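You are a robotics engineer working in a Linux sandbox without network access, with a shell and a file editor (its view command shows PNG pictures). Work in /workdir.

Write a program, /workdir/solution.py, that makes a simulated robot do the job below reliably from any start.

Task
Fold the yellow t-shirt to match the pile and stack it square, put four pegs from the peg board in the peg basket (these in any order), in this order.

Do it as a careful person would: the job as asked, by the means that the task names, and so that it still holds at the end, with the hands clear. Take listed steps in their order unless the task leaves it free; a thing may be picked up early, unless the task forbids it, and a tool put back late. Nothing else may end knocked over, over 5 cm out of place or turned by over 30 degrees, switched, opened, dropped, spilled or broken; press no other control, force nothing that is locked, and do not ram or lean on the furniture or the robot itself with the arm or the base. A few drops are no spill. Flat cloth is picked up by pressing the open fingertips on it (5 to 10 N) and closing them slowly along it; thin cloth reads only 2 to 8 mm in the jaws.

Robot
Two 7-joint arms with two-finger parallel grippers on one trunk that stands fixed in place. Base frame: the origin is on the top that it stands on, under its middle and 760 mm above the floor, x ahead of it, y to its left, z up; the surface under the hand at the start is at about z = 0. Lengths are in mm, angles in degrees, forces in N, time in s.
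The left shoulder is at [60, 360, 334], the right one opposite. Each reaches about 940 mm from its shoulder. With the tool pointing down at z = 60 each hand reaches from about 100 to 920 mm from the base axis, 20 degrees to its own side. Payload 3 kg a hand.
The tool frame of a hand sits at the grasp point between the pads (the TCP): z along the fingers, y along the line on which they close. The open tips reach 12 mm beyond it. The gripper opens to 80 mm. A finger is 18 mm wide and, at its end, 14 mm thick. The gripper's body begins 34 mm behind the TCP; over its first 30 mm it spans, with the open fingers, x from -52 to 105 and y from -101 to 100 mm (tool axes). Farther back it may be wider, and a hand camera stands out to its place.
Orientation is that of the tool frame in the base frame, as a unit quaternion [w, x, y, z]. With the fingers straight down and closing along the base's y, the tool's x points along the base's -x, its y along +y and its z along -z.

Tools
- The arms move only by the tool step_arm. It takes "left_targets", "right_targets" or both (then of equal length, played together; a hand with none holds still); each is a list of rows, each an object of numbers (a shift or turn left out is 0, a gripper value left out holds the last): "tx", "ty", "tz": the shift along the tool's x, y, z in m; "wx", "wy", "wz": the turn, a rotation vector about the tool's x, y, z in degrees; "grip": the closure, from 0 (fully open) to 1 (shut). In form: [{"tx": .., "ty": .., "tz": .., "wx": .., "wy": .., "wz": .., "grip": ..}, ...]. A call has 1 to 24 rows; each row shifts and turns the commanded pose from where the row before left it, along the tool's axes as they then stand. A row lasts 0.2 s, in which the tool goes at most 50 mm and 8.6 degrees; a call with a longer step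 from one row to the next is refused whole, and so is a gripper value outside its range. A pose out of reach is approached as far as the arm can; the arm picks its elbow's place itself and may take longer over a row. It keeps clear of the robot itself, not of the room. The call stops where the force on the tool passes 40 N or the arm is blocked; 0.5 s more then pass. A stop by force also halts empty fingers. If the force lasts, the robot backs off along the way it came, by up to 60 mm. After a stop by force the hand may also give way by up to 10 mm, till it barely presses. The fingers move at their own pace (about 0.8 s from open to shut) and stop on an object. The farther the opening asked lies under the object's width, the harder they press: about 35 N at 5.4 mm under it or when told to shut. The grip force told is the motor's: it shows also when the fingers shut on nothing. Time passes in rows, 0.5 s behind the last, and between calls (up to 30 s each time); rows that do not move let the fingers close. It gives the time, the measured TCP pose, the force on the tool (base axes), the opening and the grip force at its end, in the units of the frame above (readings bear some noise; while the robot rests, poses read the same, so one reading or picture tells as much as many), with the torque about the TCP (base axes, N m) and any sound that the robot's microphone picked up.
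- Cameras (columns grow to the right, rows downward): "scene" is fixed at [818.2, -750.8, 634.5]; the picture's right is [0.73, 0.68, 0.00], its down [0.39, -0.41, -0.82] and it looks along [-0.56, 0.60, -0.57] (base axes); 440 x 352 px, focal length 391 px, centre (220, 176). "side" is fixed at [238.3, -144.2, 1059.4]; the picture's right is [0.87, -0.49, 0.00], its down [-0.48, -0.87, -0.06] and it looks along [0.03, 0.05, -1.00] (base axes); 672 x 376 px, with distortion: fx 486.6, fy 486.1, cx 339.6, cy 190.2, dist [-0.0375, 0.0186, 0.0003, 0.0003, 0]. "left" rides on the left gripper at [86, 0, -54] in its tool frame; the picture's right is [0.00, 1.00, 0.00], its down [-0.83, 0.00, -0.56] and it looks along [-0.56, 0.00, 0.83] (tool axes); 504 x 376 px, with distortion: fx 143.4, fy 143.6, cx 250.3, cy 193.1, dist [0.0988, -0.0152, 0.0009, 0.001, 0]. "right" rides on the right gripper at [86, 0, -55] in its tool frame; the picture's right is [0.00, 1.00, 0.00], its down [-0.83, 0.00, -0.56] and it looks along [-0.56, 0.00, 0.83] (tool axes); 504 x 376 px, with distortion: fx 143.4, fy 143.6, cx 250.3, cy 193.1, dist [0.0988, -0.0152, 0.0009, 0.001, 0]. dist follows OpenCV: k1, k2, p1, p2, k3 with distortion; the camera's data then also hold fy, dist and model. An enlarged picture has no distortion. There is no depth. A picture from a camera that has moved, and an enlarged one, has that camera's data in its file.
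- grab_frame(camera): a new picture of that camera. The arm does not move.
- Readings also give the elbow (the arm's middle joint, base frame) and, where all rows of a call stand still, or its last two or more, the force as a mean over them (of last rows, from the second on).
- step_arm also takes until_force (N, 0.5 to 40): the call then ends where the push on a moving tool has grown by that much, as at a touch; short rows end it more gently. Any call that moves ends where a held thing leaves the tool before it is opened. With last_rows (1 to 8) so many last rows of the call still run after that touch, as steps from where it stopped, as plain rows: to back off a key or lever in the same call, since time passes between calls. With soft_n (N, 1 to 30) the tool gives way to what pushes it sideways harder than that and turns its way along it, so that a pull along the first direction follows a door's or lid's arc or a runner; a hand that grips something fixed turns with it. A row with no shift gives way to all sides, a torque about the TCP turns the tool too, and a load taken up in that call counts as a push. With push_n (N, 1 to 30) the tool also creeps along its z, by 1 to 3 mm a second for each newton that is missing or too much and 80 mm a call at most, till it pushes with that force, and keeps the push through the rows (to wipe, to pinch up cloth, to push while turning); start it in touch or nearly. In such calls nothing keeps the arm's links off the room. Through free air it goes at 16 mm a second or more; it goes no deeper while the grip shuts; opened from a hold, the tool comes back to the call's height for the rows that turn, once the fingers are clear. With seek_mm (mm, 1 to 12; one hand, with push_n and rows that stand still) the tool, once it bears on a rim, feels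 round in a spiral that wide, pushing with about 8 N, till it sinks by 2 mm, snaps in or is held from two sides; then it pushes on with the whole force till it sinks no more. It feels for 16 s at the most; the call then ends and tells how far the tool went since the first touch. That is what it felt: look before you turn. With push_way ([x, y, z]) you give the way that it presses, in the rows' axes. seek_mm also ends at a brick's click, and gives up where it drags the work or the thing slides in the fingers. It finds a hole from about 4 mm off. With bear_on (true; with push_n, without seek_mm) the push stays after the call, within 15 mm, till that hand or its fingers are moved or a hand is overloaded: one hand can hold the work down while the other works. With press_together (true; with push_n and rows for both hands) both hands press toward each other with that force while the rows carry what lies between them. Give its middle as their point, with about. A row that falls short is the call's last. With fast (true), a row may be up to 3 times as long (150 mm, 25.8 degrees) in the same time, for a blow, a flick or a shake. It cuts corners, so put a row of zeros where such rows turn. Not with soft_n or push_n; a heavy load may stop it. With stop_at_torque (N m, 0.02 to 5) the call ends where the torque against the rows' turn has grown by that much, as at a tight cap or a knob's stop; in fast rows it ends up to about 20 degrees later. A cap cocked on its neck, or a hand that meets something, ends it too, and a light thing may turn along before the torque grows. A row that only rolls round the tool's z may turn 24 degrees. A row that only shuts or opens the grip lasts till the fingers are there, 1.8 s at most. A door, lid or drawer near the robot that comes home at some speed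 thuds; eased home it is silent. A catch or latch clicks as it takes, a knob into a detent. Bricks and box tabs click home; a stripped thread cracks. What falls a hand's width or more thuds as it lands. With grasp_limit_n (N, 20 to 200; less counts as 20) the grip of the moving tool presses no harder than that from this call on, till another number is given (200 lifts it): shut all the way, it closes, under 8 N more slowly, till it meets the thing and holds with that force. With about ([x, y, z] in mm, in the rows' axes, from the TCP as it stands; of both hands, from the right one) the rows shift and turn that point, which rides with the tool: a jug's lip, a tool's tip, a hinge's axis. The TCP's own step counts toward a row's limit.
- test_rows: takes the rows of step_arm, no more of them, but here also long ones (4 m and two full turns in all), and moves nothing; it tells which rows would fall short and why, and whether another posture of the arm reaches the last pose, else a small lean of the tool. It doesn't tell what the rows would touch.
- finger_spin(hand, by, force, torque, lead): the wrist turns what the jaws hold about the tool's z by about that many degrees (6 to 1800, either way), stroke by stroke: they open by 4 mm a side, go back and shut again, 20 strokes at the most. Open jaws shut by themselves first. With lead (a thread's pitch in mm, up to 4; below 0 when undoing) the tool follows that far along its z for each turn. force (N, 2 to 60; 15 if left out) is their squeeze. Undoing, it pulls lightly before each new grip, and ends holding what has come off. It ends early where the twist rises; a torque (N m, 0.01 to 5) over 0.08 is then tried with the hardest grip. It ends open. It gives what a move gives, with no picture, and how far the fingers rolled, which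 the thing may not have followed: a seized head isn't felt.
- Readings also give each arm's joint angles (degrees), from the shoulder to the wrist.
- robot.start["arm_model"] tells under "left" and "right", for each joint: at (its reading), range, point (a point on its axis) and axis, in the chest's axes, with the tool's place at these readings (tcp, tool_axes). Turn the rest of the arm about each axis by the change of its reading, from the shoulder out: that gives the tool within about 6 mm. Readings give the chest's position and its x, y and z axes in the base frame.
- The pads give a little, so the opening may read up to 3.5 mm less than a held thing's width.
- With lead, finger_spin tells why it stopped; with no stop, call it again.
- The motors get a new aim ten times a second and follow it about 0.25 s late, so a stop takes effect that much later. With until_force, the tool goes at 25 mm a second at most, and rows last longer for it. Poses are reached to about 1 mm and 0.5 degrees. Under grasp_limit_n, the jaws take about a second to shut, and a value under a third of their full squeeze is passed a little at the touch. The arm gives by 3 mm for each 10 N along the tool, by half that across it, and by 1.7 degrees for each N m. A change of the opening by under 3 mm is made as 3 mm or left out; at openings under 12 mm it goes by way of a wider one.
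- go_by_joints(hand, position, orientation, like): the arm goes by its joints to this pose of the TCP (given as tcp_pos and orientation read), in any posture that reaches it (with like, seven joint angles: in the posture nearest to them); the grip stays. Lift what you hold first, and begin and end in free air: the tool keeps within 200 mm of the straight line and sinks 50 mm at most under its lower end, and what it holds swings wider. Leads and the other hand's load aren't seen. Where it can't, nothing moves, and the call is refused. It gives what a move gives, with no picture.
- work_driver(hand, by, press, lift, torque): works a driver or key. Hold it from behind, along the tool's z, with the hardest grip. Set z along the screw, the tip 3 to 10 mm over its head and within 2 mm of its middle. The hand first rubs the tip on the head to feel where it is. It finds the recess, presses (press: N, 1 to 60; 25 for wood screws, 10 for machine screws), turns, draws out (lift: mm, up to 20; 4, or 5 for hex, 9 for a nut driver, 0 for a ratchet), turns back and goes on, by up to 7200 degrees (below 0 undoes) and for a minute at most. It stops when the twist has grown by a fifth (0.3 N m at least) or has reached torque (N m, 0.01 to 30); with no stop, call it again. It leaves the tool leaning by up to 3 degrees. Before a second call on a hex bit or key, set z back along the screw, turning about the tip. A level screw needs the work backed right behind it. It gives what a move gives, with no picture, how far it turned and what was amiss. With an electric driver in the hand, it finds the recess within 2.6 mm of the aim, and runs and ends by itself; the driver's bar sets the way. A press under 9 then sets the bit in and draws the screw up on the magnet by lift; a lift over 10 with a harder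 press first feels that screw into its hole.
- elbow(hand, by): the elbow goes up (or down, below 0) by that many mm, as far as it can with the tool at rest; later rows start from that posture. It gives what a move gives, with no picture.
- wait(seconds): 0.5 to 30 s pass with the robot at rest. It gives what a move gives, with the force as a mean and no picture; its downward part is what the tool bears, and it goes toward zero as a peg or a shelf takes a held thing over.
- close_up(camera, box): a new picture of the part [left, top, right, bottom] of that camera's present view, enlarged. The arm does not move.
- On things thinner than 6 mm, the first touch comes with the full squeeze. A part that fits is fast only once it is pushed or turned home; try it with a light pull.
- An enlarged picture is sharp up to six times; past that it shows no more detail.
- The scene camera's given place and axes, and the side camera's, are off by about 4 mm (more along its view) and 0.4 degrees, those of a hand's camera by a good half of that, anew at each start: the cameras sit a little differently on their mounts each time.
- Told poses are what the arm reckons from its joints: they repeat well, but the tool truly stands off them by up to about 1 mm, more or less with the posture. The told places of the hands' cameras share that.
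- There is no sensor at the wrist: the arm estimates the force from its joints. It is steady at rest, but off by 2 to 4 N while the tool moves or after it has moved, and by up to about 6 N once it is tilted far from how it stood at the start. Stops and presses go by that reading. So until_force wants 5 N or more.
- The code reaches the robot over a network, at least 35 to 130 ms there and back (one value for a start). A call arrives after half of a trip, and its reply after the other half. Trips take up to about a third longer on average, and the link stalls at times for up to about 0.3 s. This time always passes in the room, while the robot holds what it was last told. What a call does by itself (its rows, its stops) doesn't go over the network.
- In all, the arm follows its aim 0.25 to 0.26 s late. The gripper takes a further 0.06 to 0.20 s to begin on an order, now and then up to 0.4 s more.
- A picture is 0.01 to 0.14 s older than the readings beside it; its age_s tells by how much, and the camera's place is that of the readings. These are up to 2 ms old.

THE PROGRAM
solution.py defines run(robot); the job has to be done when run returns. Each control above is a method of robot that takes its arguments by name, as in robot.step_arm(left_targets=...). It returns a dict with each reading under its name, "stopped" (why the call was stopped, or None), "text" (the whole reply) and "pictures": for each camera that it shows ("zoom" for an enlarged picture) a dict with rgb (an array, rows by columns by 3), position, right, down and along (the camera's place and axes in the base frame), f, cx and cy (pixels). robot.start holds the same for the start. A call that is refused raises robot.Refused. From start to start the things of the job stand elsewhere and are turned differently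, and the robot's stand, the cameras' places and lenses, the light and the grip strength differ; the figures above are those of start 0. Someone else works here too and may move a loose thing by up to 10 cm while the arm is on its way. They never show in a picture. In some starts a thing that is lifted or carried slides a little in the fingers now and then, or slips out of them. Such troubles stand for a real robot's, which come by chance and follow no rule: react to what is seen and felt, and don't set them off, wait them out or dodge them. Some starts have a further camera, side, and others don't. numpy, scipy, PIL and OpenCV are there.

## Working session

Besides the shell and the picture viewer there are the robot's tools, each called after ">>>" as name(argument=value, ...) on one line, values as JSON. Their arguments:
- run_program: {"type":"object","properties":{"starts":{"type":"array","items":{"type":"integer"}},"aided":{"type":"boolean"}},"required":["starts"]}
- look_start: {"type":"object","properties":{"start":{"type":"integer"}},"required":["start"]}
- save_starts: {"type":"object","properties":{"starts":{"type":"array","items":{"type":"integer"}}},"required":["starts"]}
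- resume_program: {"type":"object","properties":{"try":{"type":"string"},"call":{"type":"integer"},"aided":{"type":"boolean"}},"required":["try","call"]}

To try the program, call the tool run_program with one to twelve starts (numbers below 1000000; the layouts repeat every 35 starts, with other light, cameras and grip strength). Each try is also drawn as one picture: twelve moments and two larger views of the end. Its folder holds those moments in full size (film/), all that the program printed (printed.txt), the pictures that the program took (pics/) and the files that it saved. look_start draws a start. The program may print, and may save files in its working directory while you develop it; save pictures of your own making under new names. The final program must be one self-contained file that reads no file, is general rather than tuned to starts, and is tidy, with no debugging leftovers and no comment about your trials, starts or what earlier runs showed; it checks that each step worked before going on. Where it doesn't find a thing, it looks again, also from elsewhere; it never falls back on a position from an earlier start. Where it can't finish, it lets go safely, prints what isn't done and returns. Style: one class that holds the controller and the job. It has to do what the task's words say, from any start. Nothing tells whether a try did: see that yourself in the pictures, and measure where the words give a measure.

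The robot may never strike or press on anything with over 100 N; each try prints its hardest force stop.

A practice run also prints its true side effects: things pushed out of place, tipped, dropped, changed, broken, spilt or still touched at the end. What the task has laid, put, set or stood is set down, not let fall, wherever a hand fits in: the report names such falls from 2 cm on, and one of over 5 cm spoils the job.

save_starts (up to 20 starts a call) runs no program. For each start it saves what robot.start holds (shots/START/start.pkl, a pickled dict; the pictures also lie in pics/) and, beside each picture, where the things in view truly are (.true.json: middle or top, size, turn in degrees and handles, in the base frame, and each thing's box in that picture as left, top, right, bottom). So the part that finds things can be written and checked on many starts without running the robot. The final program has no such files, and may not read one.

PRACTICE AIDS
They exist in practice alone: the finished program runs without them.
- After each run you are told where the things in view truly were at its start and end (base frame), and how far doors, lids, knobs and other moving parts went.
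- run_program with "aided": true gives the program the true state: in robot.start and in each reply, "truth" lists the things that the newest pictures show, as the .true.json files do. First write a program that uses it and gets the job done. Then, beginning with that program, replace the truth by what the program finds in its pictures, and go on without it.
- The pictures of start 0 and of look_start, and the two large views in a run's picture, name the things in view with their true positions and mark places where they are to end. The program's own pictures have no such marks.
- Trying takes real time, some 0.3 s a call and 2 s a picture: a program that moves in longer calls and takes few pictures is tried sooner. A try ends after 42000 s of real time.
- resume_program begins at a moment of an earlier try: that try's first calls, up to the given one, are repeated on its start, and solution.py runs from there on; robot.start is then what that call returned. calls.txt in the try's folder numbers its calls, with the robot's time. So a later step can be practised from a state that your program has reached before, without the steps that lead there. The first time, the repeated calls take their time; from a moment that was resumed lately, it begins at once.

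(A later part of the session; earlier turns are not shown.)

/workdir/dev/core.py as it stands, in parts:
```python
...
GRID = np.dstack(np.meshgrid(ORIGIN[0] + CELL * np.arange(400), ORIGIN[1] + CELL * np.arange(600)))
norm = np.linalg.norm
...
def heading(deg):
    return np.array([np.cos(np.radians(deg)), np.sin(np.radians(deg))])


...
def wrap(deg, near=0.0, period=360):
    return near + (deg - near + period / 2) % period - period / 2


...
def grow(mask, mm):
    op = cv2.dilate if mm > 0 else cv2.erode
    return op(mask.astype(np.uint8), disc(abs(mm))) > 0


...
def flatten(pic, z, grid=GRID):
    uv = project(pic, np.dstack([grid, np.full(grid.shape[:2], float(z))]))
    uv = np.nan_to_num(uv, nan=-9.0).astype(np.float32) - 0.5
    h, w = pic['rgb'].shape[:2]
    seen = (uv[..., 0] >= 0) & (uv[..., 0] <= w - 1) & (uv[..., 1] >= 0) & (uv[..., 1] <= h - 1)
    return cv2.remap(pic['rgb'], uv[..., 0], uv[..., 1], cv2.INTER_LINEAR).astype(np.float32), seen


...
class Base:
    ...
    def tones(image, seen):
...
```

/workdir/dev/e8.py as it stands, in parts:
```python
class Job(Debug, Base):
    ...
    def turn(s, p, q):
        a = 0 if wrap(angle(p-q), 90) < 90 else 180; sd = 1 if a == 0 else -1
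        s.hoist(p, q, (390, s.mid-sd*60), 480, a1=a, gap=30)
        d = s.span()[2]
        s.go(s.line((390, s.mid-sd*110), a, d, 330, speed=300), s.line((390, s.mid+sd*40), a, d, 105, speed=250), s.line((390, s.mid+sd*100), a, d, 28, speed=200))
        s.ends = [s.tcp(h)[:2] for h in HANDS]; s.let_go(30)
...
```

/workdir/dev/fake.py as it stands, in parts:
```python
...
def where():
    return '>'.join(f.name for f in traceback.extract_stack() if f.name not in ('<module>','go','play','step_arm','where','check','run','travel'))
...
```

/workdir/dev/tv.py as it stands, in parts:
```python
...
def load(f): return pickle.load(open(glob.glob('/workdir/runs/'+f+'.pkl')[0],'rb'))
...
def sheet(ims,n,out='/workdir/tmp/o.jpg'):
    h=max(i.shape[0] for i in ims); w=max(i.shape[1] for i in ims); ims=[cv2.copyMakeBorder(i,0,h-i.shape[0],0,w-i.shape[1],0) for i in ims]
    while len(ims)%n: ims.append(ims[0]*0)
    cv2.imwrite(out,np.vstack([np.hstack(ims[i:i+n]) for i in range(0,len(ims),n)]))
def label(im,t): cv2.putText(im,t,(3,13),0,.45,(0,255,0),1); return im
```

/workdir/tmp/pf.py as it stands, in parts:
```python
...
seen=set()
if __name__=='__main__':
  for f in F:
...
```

View /workdir/tmp/o.jpg

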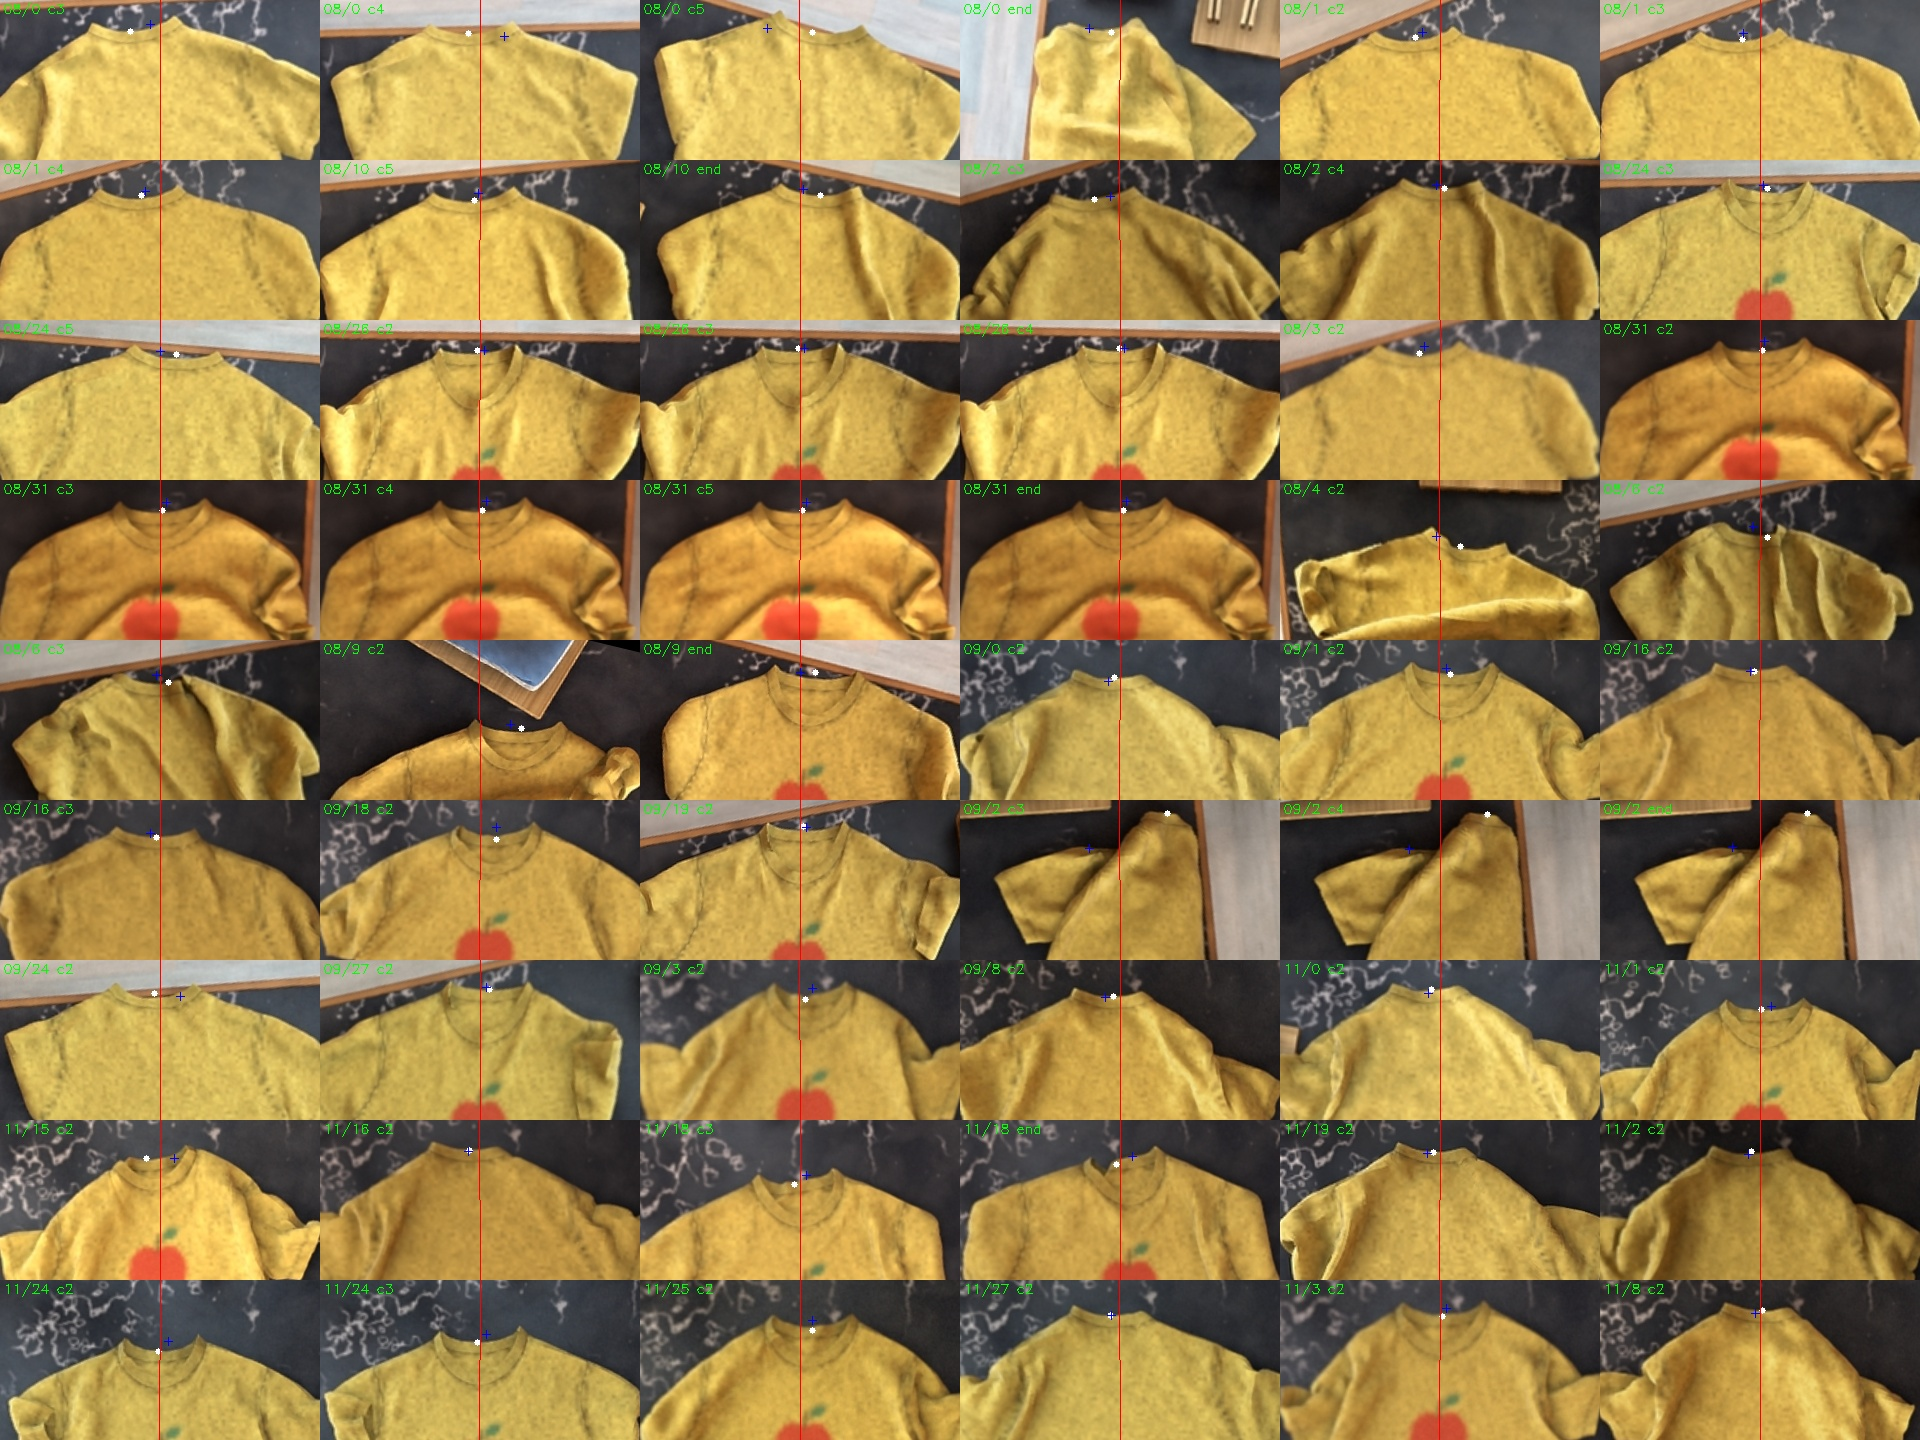

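```bash
cd /workdir; cat > tmp/pf3.py <<'E'
import sys; sys.path[:0]=['/workdir/tmp']; from pf import *
done=set()
for f in F+sorted(glob.glob('/workdir/runs/010_start*/01*.pkl'))+sorted(glob.glob('/workdir/runs/007_start*/01*.pkl')):
    p=f.split('/'); st=p[-2][9:]
    if st in done or 'c0' in p[-1]: continue
    done.add(st); d=pickle.load(open(f,'rb'))
    m=np.unpackbits(d['mask'])[:240000].reshape(600,400)>0; th=np.unpackbits(d['things'])[:240000].reshape(600,400)>0; m&=~th
    im,seen=flatten(d['pic'],6); warm,blue,hue=Base.tones(im,seen); hue=cv2.GaussianBlur(hue,(0,0),1)
    sat=(im[...,0]-im[...,2])/np.maximum(im[...,0],1)
    rim=warm&(abs(GRID[...,0]-d['edge']-2)<6)&~grow(m,20)&(abs(GRID[...,1])<200)
    q=lambda s,x=hue:np.round(np.percentile(x[s],[3,50,97]),2) if s.any() else None
    Y=GRID[...,1]
    print(st,'shirt',q(grow(m,-6)&(hue>.4)),'rim',q(rim),'left',q(grow(warm&th,-4)&(Y>0)&(Y<440)),'right',q(grow(warm&th,-4)&(Y<0)),'| sat',q(grow(m,-6),sat)[1],q(grow(warm&th,-4)&(Y<0),sat), 'beyond',round((warm&(GRID[...,0]>d['edge']+25)).sum()/max((seen&(GRID[...,0]>d['edge']+25)).sum(),1),2))
E
python3 tmp/pf3.py
```

```text
0 shirt [0.7  0.75 0.84] rim [0.46 0.48 0.5 ] left [0.56 0.61 0.63] right [0.48 0.59 0.61] | sat 0.56 [0.37 0.42 0.76] beyond 0.0
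1 shirt [0.72 0.76 0.78] rim [0.47 0.48 0.52] left [0.58 0.61 0.63] right [0.5  0.62 0.64] | sat 0.62 [0.42 0.47 0.84] beyond 0.0
10 shirt [0.65 0.75 0.82] rim [0.45 0.47 0.52] left [0.55 0.62 0.66] right [0.48 0.59 0.63] | sat 0.63 [0.44 0.58 0.82] beyond 0.0
2 shirt [0.67 0.77 0.8 ] rim [0.45 0.46 0.52] left [0.55 0.62 0.65] right [0.48 0.6  0.64] | sat 0.64 [0.45 0.6  0.89] beyond 0.0
21 shirt [0.66 0.75 0.8 ] rim [0.46 0.47 0.49] left [0.57 0.6  0.63] right [0.49 0.6  0.63] | sat 0.6 [0.4  0.46 0.77] beyond 0.0
24 shirt [0.7  0.75 0.78] rim [0.43 0.45 0.48] left [0.56 0.59 0.61] right [0.5  0.59 0.62] | sat 0.57 [0.36 0.45 0.77] beyond 0.0
26 shirt [0.66 0.77 0.82] rim [0.41 0.44 0.49] left [0.59 0.63 0.66] right [0.47 0.57 0.62] | sat 0.62 [0.45 0.58 0.87] beyond 0.0
3 shirt [0.7  0.73 0.75] rim [0.44 0.45 0.46] left [0.55 0.58 0.61] right [0.47 0.57 0.6 ] | sat 0.61 [0.42 0.47 0.78] beyond 0.0
31 shirt [0.6  0.71 0.75] rim [0.42 0.43 0.46] left [0.52 0.57 0.6 ] right [0.45 0.57 0.6 ] | sat 0.7 [0.49 0.57 0.91] beyond 0.0
4 shirt [0.63 0.74 0.86] rim [0.46 0.5  0.62] left [0.57 0.62 0.64] right [0.53 0.57 0.65] | sat 0.67 [0.47 0.58 0.71] beyond 0.0
6 shirt [0.63 0.77 0.82] rim [0.47 0.49 0.55] left [0.6  0.64 0.67] right [0.5  0.58 0.64] | sat 0.63 [0.46 0.58 0.89] beyond 0.0
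9 shirt [0.61 0.72 0.79] rim [0.45 0.47 0.56] left [0.57 0.6  0.62] right [0.48 0.56 0.61] | sat 0.66 [0.46 0.58 0.88] beyond 0.0
15 shirt [0.65 0.74 0.8 ] rim [0.46 0.48 0.51] left [0.56 0.6  0.63] right [0.48 0.59 0.61] | sat 0.62 [0.43 0.48 0.83] beyond 0.0
16 shirt [0.68 0.73 0.75] rim [0.41 0.43 0.44] left [0.53 0.57 0.59] right [0.49 0.58 0.6 ] | sat 0.65 [0.46 0.5  0.81] beyond 0.0
18 shirt [0.69 0.73 0.75] rim [0.44 0.45 0.46] left [0.55 0.58 0.6 ] right [0.49 0.58 0.61] | sat 0.62 [0.43 0.48 0.84] beyond 0.0
19 shirt [0.67 0.75 0.8 ] rim [0.43 0.44 0.47] left [0.57 0.62 0.65] right [0.48 0.58 0.64] | sat 0.6 [0.39 0.54 0.86] beyond 0.0
25 shirt [0.64 0.73 0.77] rim [0.44 0.46 0.48] left [0.2  0.57 0.76] right [0.54 0.58 0.61] | sat 0.64 [0.45 0.49 0.6 ] beyond 0.0
27 shirt [0.71 0.76 0.79] rim [0.45 0.46 0.48] left [0.58 0.61 0.64] right [0.5  0.6  0.64] | sat 0.58 [0.37 0.45 0.79] beyond 0.0
8 shirt [0.66 0.73 0.79] rim None left [0.55 0.6  0.63] right [0.47 0.55 0.59] | sat 0.64 [0.48 0.59 0.86] beyond 0.0
23 shirt [0.58 0.68 0.85] rim [0.45 0.47 0.49] left [0.51 0.59 0.66] right [0.47 0.59 0.66] | sat 0.66 [0.39 0.47 0.85] beyond 0.03
30 shirt [0.61 0.75 0.84] rim [0.45 0.47 0.5 ] left [0.56 0.62 0.65] right [0.49 0.61 0.65] | sat 0.6 [0.38 0.45 0.78] beyond 0.03
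```

```bash
cd /workdir; cat > tmp/pg.py <<'E'
import sys,glob,pickle,numpy as np,cv2
sys.path[:0]=['/workdir/dev']; from tv import *
ims=[]
for f in sorted(glob.glob('/workdir/runs/006_start*/pegs_right.pkl')):
    d=pickle.load(open(f,'rb'))
    if isinstance(d,tuple) or isinstance(d,list): d=dict(zip(('pic','truth','r'),d))
    if not ims: print(d.keys(), d['pic']['rgb'].shape, d['pic']['position'], d['pic']['along'], d['pic']['f']); print([t for t in d['truth'] if t['name'].startswith('peg')])
    b=tr(d,'peg board'); c=np.array(b['centre'][:2])+[90,-20]
    im,px=top(d,c,0,480,300,22,1.0)
    for t in d['truth']:
        if t['name']=='peg' and 'centre' in t: cv2.circle(im,px(t['centre']),2,(255,0,0),-1)
    ims.append(label(im,f.split('/')[-2]))
sheet(ims,4)
E
python3 tmp/pg.py
```

```text
dict_keys(['pic', 'truth', 'r']) (376, 504, 3) [ 349.8 -487.4  404.4] [ 1.000e-04  3.248e-01 -9.458e-01] 313.9
[{'name': 'peg', 'centre': [274.0, -243.0, 18.0], 'size': [88.0, 16.0, 16.0], 'yaw': 88.0, 'tilt': 0, 'foot_top_z': [10.0, 26.0]}, {'name': 'peg basket', 'top': [488.0, -311.0, 5.0], 'size': [142.0, 122.0], 'yaw': 89.0}, {'name': 'peg', 'centre': [320.0, -246.0, 18.0], 'size': [88.0, 16.0, 16.0], 'yaw': 83.0, 'tilt': 0, 'foot_top_z': [10.0, 26.0]}, {'name': 'peg', 'centre': [366.0, -249.0, 18.0], 'size': [88.0, 16.0, 16.0], 'yaw': 90.0, 'tilt': 0, 'foot_top_z': [10.0, 26.0]}, {'name': 'peg', 'centre': [228.0, -240.0, 18.0], 'size': [88.0, 16.0, 16.0], 'yaw': 81.0, 'tilt': 0, 'foot_top_z': [10.0, 26.0]}, {'name': 'peg basket', 'centre': [488.0, -311.0, 25.0], 'size': [150.0, 130.0, 50.0], 'yaw': 89.0, 'tilt': 0, 'foot_top_z': [0.0, 50.0]}, {'name': 'peg board', 'centre': [297.0, -245.0, 5.0], 'size': [140.0, 180.0, 10.0], 'yaw': 86.0, 'tilt': 0, 'foot_top_z': [0.0, 10.0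]}]
```

View /workdir/tmp/o.jpg

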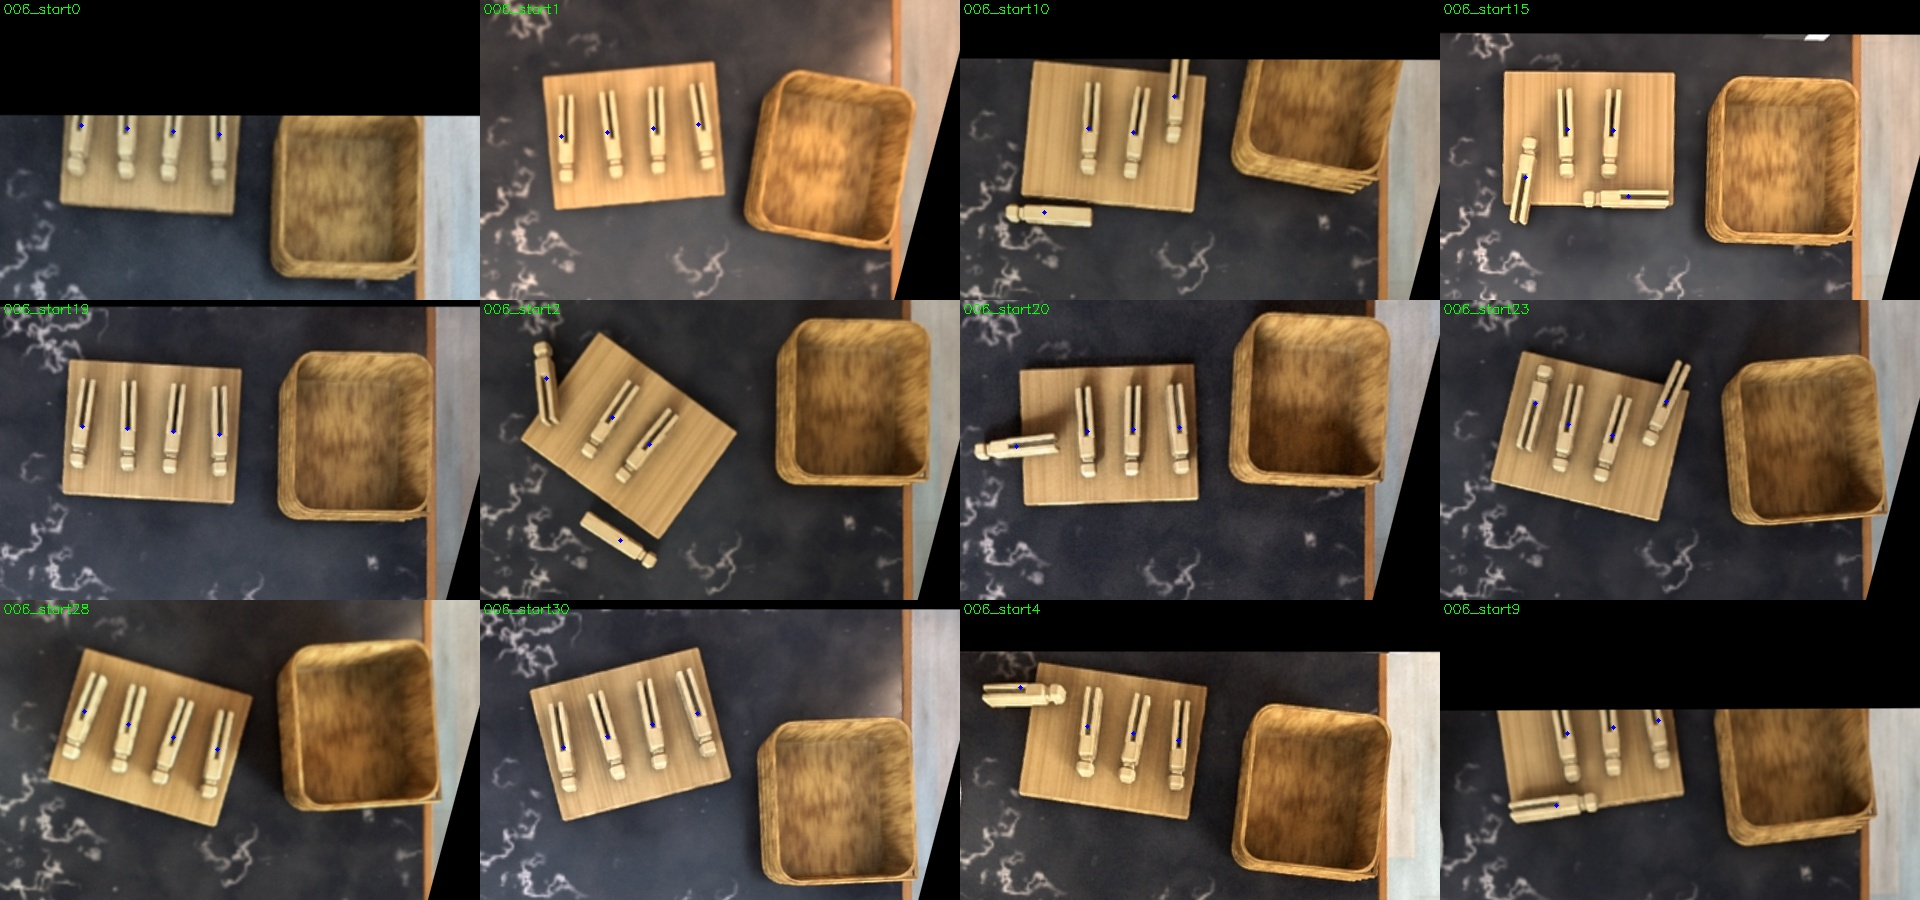

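```bash
cd /workdir; cat > tmp/pg2.py <<'E'
import sys,glob,pickle,time,numpy as np,cv2
sys.path[:0]=['/workdir/dev']; from tv import *
def patch(c,r,step=1.0):
    s=np.arange(-r,r+step/2,step); return np.dstack(np.meshgrid(c[0]+s,c[1]+s))
def bar(a,u0,u1,v0,v1,r,step=1.0):
    g=patch((0,0),r,step); u,v=g@heading(a),g@heading(a+90)
    k=np.clip(np.minimum(u-u0,u1-u)/step+.5,0,1)*np.clip(np.minimum(v-v0,v1-v)/step+.5,0,1); return (k/k.sum()).astype(np.float32)
def pegs(pic,c,r,angles,step=2.):
    g=patch(c,r,step); im,seen=flatten(pic,22,g); warm,_,hue=Base.tones(im,seen)
    red,green,blue=np.moveaxis(im,2,0); wood=np.median(im[warm],0)
    pale=np.minimum(blue/wood[2],1.9)*np.clip(((green-blue)/np.maximum(green,1))/(1-wood[2]/wood[1])*3-.6,0,1)
    pale=pale.astype(np.float32); best=np.full(pale.shape,-9.); turn=np.zeros(pale.shape)
    for a in angles:
        f=lambda *b:cv2.filter2D(pale,-1,bar(a,*b,60,step),borderType=cv2.BORDER_CONSTANT)
        s=[]
        for u0,u1 in((-42,-14),(-14,14),(14,42)):
            s.append((f(u0,u1,-7.5,-3)+f(u0,u1,3,7.5))/2-np.maximum(f(u0,u1,-18,-12),f(u0,u1,12,18)))
        ends=f(-42,-34,-7,7)+f(34,42,-7,7)-f(-54,-46,-7,7)-f(46,54,-7,7)
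        sc=np.mean(s,0)*.5+np.min(s,0)*.5+.15*ends; turn[sc>best]=a; best=np.maximum(best,sc)
    out=[]
    for _ in range(7):
        i=np.unravel_index(best.argmax(),best.shape); out.append((best[i],g[i],turn[i]))
        d=g-g[i]; best[(abs(d@heading(turn[i]))<60)&(abs(d@heading(turn[i]+90))<20)]=-9
    return out,pale
def basket(pic,c,r,edge):
    g=patch(c,r,2.); im,seen=flatten(pic,50,g); warm,_,hue=Base.tones(im,seen)
    cam=pic['position']; ground=cam[0]+(g[...,0]-cam[0])*cam[2]/(cam[2]-50)
    v=np.where(seen&(ground<edge-7),warm*2.-1,0).astype(np.float32); best=(-9,)
    k=patch((0,0),110,2.)
    for a in np.arange(0,180,2):
        q=np.maximum(abs(np.dstack([k@heading(a),k@heading(a+90)]))-[55,45],0); dist=norm(q,axis=2)-20
        K=(dist<0)/np.sum(dist<0)*.5+((dist<0)&(dist>-8))/np.sum((dist<0)&(dist>-8))-((dist>0)&(dist<8))/np.sum((dist>0)&(dist<8))
        sc=cv2.filter2D(v,-1,K.astype(np.float32),borderType=cv2.BORDER_CONSTANT); i=np.unravel_index(sc.argmax(),sc.shape)
        if sc[i]>best[0]: best=(sc[i],g[i],a)
    return best
if __name__=='__main__':
  ims=[]
  for f in sorted(glob.glob('/workdir/runs/006_start*/pegs_right.pkl')):
    d=pickle.load(open(f,'rb')); T=[t for t in d['truth'] if t['name']=='peg' and 'centre' in t]; t0=time.time()
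    out,pale=pegs(d['pic'],(380,-360),240,np.arange(0,180,5)); res=[]
    for s,p,a in out:
        t=min(T,key=lambda t:norm(p-t['centre'][:2])); e=p-t['centre'][:2]
        res.append('%.2f(%d,%d,%d)'%(s,e@heading(a),e@heading(a+90),wrap(a-t['yaw'],0,180)) if norm(e)<30 else '%.2f--'%s)
    st=int(f.split('/')[-2][9:]); edge=575 if st in(0,4,9,24,31) else 626
    b=basket(d['pic'],(520,-360),160,edge); t=tr(d,'peg basket')
    print(st,*res,'| basket %.2f'%b[0],b[1]-t['centre'][:2],wrap(b[2]-t['yaw'],0,180),round(time.time()-t0,1)); ims.append(cv2.cvtColor(np.clip(pale[::-1]*130,0,255).astype(np.uint8),8))
  sheet(ims,6)
E
python3 tmp/pg2.py
```

```text
Traceback (most recent call last):
  File "/workdir/tmp/pg2.py", line 39, in <module>
    d=pickle.load(open(f,'rb')); T=[t for t in d['truth'] if t['name']=='peg' and 'centre' in t]; t0=time.time()
                                               ~^^^^^^^^^
TypeError: tuple indices must be integers or slices, not str
```

View /workdir/tmp/o.jpg

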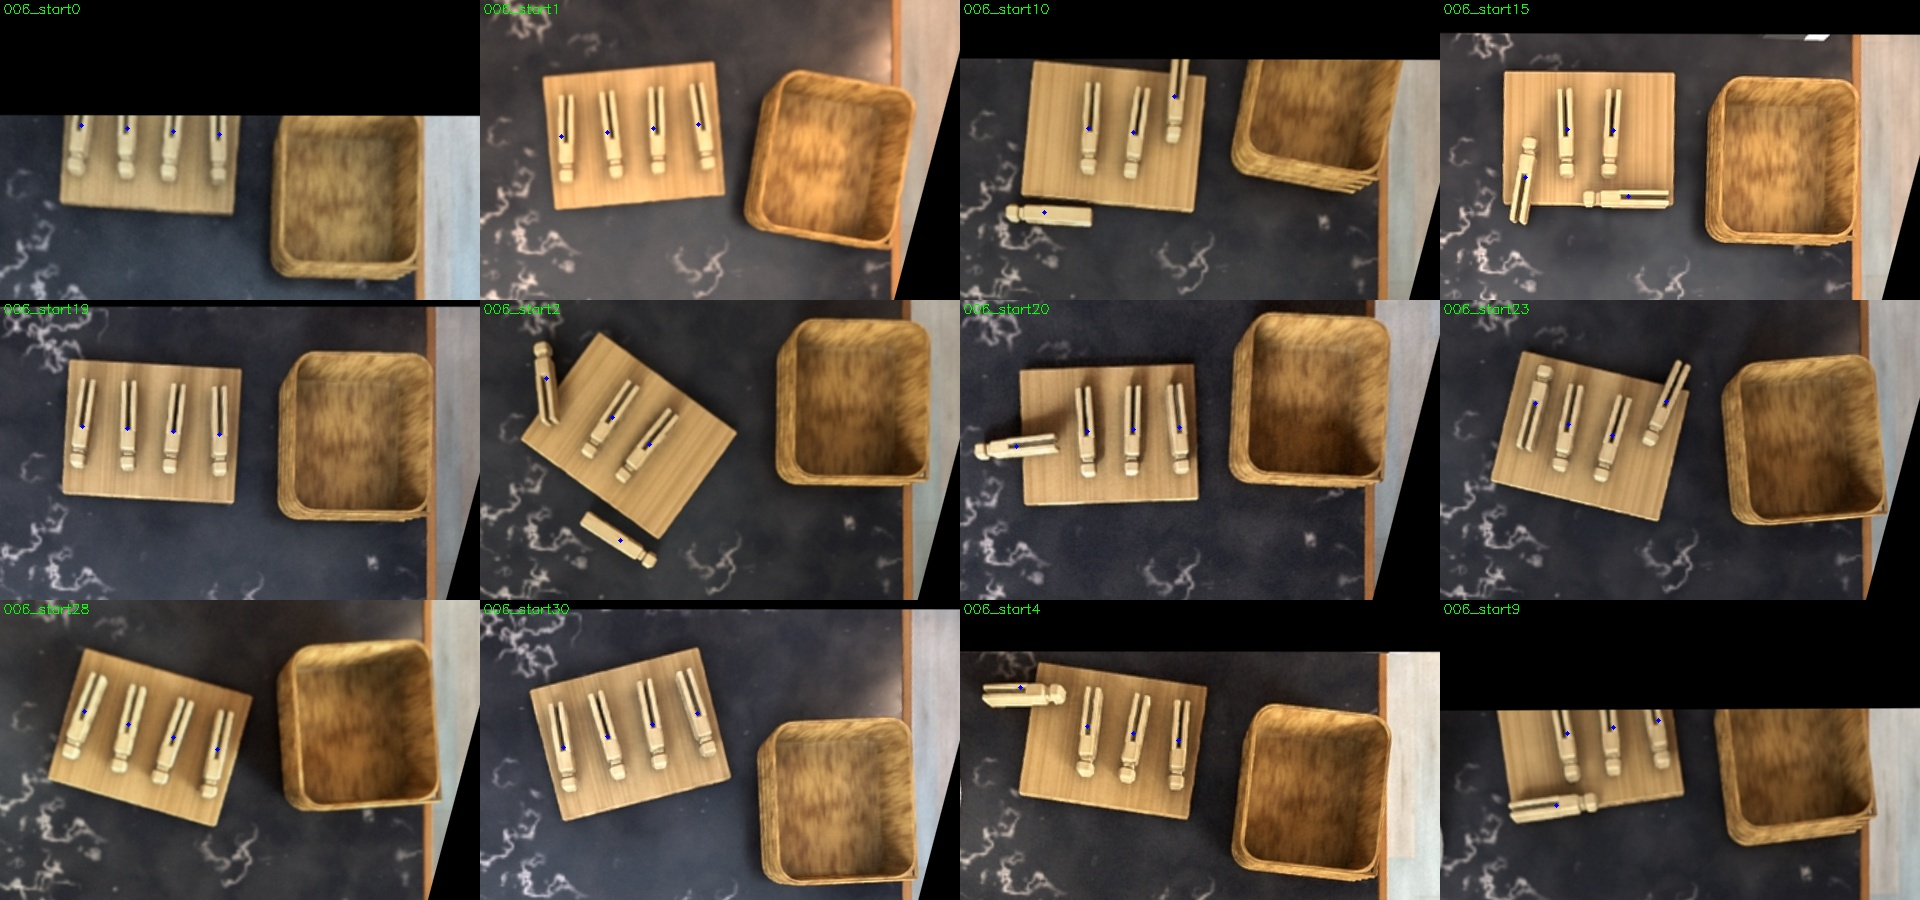

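```bash
cd /workdir; sed -i "s/d=pickle.load(open(f,'rb')); T=/d=dict(zip(('pic','truth','r'),pickle.load(open(f,'rb')))); T=/" tmp/pg2.py; python3 tmp/pg2.py
```

```text
0 0.72-- 0.72-- 0.65-- 0.62-- 0.62-- 0.60-- 0.59-- | basket 1.75 [-10. -13.] 1.0 2.0
1 0.67(0,-4,1) 0.61(18,-3,0) 0.57(15,-3,-2) 0.51-- 0.50(0,-4,-2) 0.48-- 0.37-- | basket 1.54 [-10.  -2.] 0.0 2.1
10 1.90(-3,2,-2) 0.84-- 0.81-- 0.75(-2,-1,0) 0.65-- 0.62(1,0,-2) 0.61-- | basket 1.25 [-12. -17.] 1.0 2.1
15 0.93(-1,-1,0) 0.80(-4,1,-1) 0.71-- 0.62(-2,1,-2) 0.58(-1,1,-2) 0.50-- 0.48-- | basket 1.63 [-17.  -8.] -1.0 2.0
19 0.61(6,2,-2) 0.58(5,0,-1) 0.56-- 0.47(23,0,1) 0.46(24,7,11) 0.45-- 0.42-- | basket 1.61 [-13.  -2.] -1.0 2.1
2 2.04(1,1,-2) 1.21(-3,2,-3) 0.61-- 0.57-- 0.56-- 0.47-- 0.46(-3,1,-1) | basket 1.40 [-21.  -8.] 1.0 2.1
20 0.93-- 0.92-- 0.59-- 0.58-- 0.55-- 0.55-- 0.53(22,10,11) | basket 1.39 [-17. -10.] 0.0 2.1
23 0.81(0,0,0) 0.76-- 0.60-- 0.57-- 0.56(16,0,2) 0.55-- 0.53(-3,0,0) | basket 1.56 [-16.  -4.] 0.0 2.1
28 1.00-- 0.97-- 0.96-- 0.75-- 0.65(17,0,-1) 0.63(-9,-4,2) 0.58-- | basket 1.67 [-16.  -5.] -2.0 2.3
30 0.70(0,0,-3) 0.69-- 0.68(20,0,-1) 0.62(19,0,1) 0.59(18,0,-1) 0.57-- 0.43-- | basket 1.69 [-13.   0.] -1.0 2.7
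4 1.10(2,-7,5) 0.91-- 0.87-- 0.85(-1,-2,-1) 0.80-- 0.77(14,-1,1) 0.74(-2,-1,1) | basket 1.56 [-10. -10.] 0.0 2.8
9 1.26(-2,0,-3) 1.16-- 0.71-- 0.66-- 0.65-- 0.64-- 0.63-- | basket 1.43 [-15. -16.] -1.0 2.6
```

View /workdir/tmp/o.jpg

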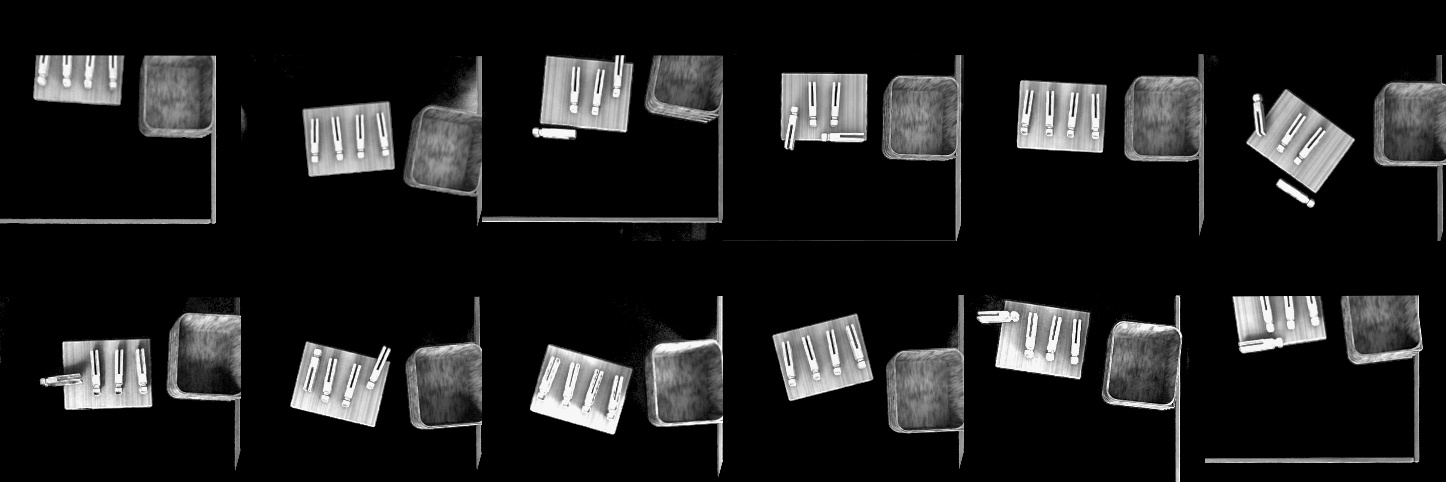

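```bash
cd /workdir; cat > tmp/pg3.py <<'E'
import sys; sys.path[:0]=['/workdir/tmp']; from pg2 import *
rows=[]
for st in (1,20,28,4,23,2):
    d=dict(zip(('pic','truth','r'),pickle.load(open(f'/workdir/runs/006_start{st}/pegs_right.pkl','rb')))); c=tr(d,'peg board')['centre']
    g=patch((c[0]+10,c[1]),150); im,seen=flatten(d['pic'],22,g); warm,_,hue=Base.tones(im,seen); r,gr,b=np.moveaxis(cv2.GaussianBlur(im,(0,0),1)+4,2,0)
    n=lambda x,k:cv2.cvtColor(np.clip(128+(x-np.median(x[warm]))*k,0,255).astype(np.uint8),8)
    rows.append(np.vstack([x[::-1] for x in (im[...,::-1].astype(np.uint8),n(np.log(b),200),n(np.log(gr/r),1000),n(np.log(gr*gr/r/b**.6/ r**.4),700))]))
cv2.imwrite('/workdir/tmp/o.jpg',np.hstack(rows))
E
python3 tmp/pg3.py
```

```text
(no output)
```

View /workdir/tmp/o.jpg

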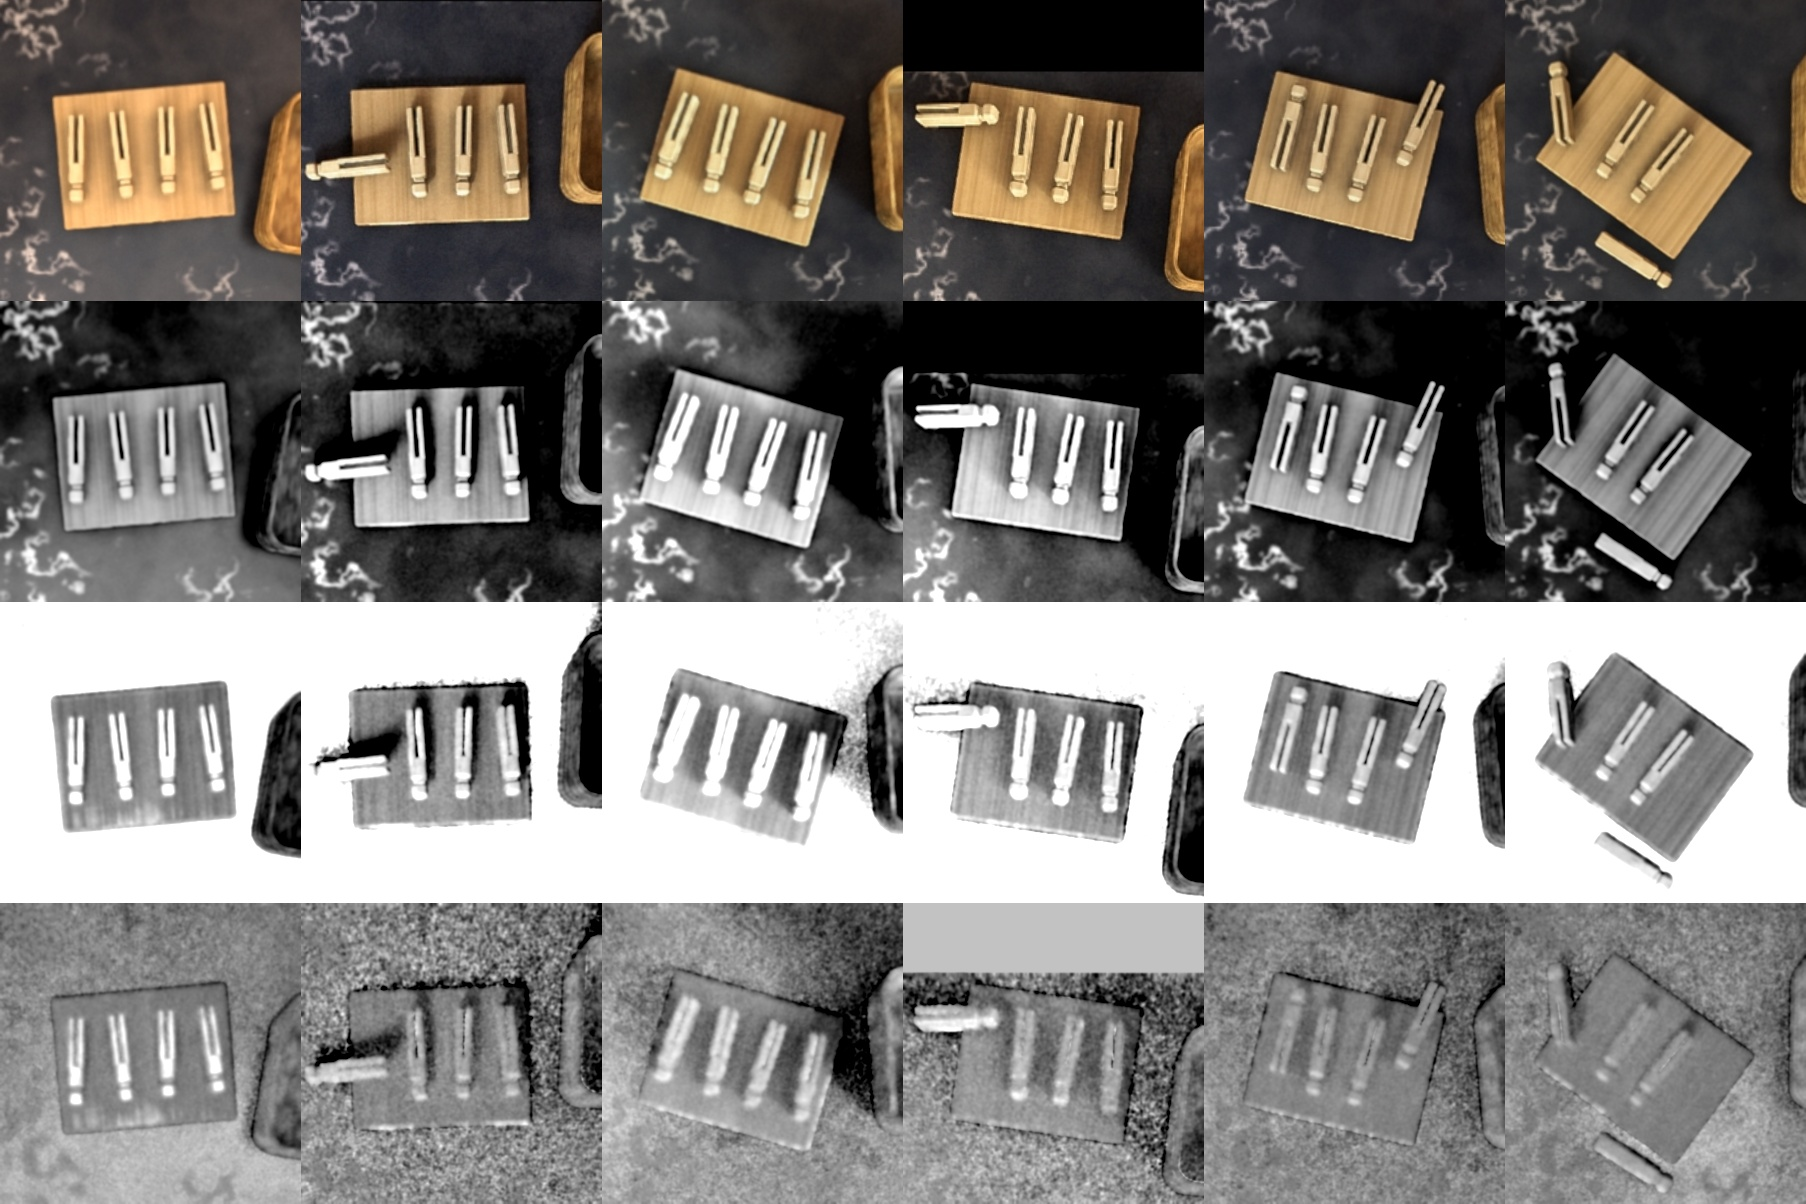

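```bash
cd /workdir; cat > tmp/pg4.py <<'E'
import sys; sys.path[:0]=['/workdir/tmp']; from pg2 import *
def pegs(pic,c,r,angles,avoid,step=2.):
    g=patch(c,r,step); im,seen=flatten(pic,22,g); warm,_,hue=Base.tones(im,seen); free=avoid(g)
    red,green,blue=np.moveaxis(np.log(im+4),2,0); wood=warm&free
    tint=np.clip((green-blue)/np.median((green-blue)[wood])*5-1.2,0,1)
    pale=(np.clip(blue-np.median(blue[wood]),0,.55)*tint*free).astype(np.float32)
    pale=cv2.morphologyEx(pale,cv2.MORPH_CLOSE,cv2.getStructuringElement(cv2.MORPH_ELLIPSE,(int(8/step)|1,)*2))
    best=np.full(pale.shape,-9.); turn=np.zeros(pale.shape)
    for a in angles:
        f=lambda *b:cv2.filter2D(pale,-1,bar(a,*b,60,step),borderType=cv2.BORDER_CONSTANT)
        s=[f(u,u+28,-7,7)-np.maximum(f(u,u+28,-18,-11),f(u,u+28,11,18)) for u in(-42,-14,14)]
        s+=[f(30,42,-7,7)-f(47,56,-7,7),f(-42,-30,-7,7)-f(-56,-47,-7,7)]
        sc=np.mean(s,0)*.6+np.min(s,0)*.4; turn[sc>best]=a; best=np.maximum(best,sc)
    out=[]
    for _ in range(6):
        i=np.unravel_index(best.argmax(),best.shape); out.append((best[i],g[i],turn[i]))
        d=g-g[i]; best[(abs(d@heading(turn[i]))<60)&(abs(d@heading(turn[i]+90))<20)]=-9
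    return out,pale
ims=[]
for f in sorted(glob.glob('/workdir/runs/006_start*/pegs_right.pkl')):
    d=dict(zip(('pic','truth','r'),pickle.load(open(f,'rb')))); T=[t for t in d['truth'] if t['name']=='peg' and 'centre' in t]; t0=time.time()
    st=int(f.split('/')[-2][9:]); edge=575 if st in(0,4,9,24,31) else 626; b=tr(d,'peg basket')
    avoid=lambda g:(g[...,0]<edge-20)&((abs((g-b['centre'][:2])@heading(b['yaw']))>88)|(abs((g-b['centre'][:2])@heading(b['yaw']+90))>78))
    out,pale=pegs(d['pic'],(380,-360),240,np.arange(0,180,5),avoid); res=[]
    for s,p,a in out:
        t=min(T,key=lambda t:norm(p-t['centre'][:2])); e=p-t['centre'][:2]
        res.append('%.2f(%d,%d,%d)'%(s,e@heading(a),e@heading(a+90),wrap(a-t['yaw'],0,180)) if norm(e)<30 else '%.2f--'%s)
    print(st,*res,round(time.time()-t0,1)); ims.append(cv2.cvtColor(np.clip(pale[::-1]*450,0,255).astype(np.uint8),8))
sheet(ims,6)
E
python3 tmp/pg4.py
```

```text
0 0.19(-29,1,2) 0.17(-28,1,2) 0.17(-27,0,0) 0.15-- 0.08(28,-1,-38) 0.08-- 1.3
1 0.30(-2,-4,1) 0.28(-1,-4,-2) 0.28(-2,-3,-2) 0.27(-1,-4,0) 0.08-- 0.07-- 1.3
10 0.43(-3,2,-2) 0.36(0,-3,-2) 0.36(-2,-2,-2) 0.31(-4,-1,0) 0.15-- 0.10-- 1.3
15 0.39(-2,1,-1) 0.37(-1,1,-2) 0.35(-3,-3,0) 0.34(-2,1,-2) 0.11-- 0.09-- 1.3
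19 0.37(3,0,-1) 0.33(1,0,1) 0.32(1,0,1) 0.31(0,1,-2) 0.09-- 0.09-- 1.3
2 0.36(0,2,-2) 0.31(-4,1,-1) 0.30(-3,1,-1) 0.24(-5,2,-3) 0.11-- 0.09-- 1.4
20 0.37(-3,2,-1) 0.37(-3,0,2) 0.34(-4,1,1) 0.34(-1,2,1) 0.11-- 0.10-- 1.3
23 0.38(-3,0,0) 0.34(-5,0,2) 0.33(-4,1,2) 0.31(-5,0,0) 0.09-- 0.08-- 1.3
28 0.33(-5,-1,-1) 0.31(-3,-1,1) 0.30(-4,-1,-1) 0.27(-5,-3,7) 0.12-- 0.10-- 1.3
30 0.36(-2,0,-1) 0.35(0,0,-3) 0.34(0,0,-1) 0.31(0,2,1) 0.09-- 0.09-- 1.5
4 0.47(-3,-2,-1) 0.45(4,-7,5) 0.40(-4,-1,1) 0.35(-5,-1,1) 0.11-- 0.10-- 1.3
9 0.41(-4,-2,-3) 0.24(-28,4,5) 0.22(-8,3,5) 0.20-- 0.10-- 0.10-- 1.3
```

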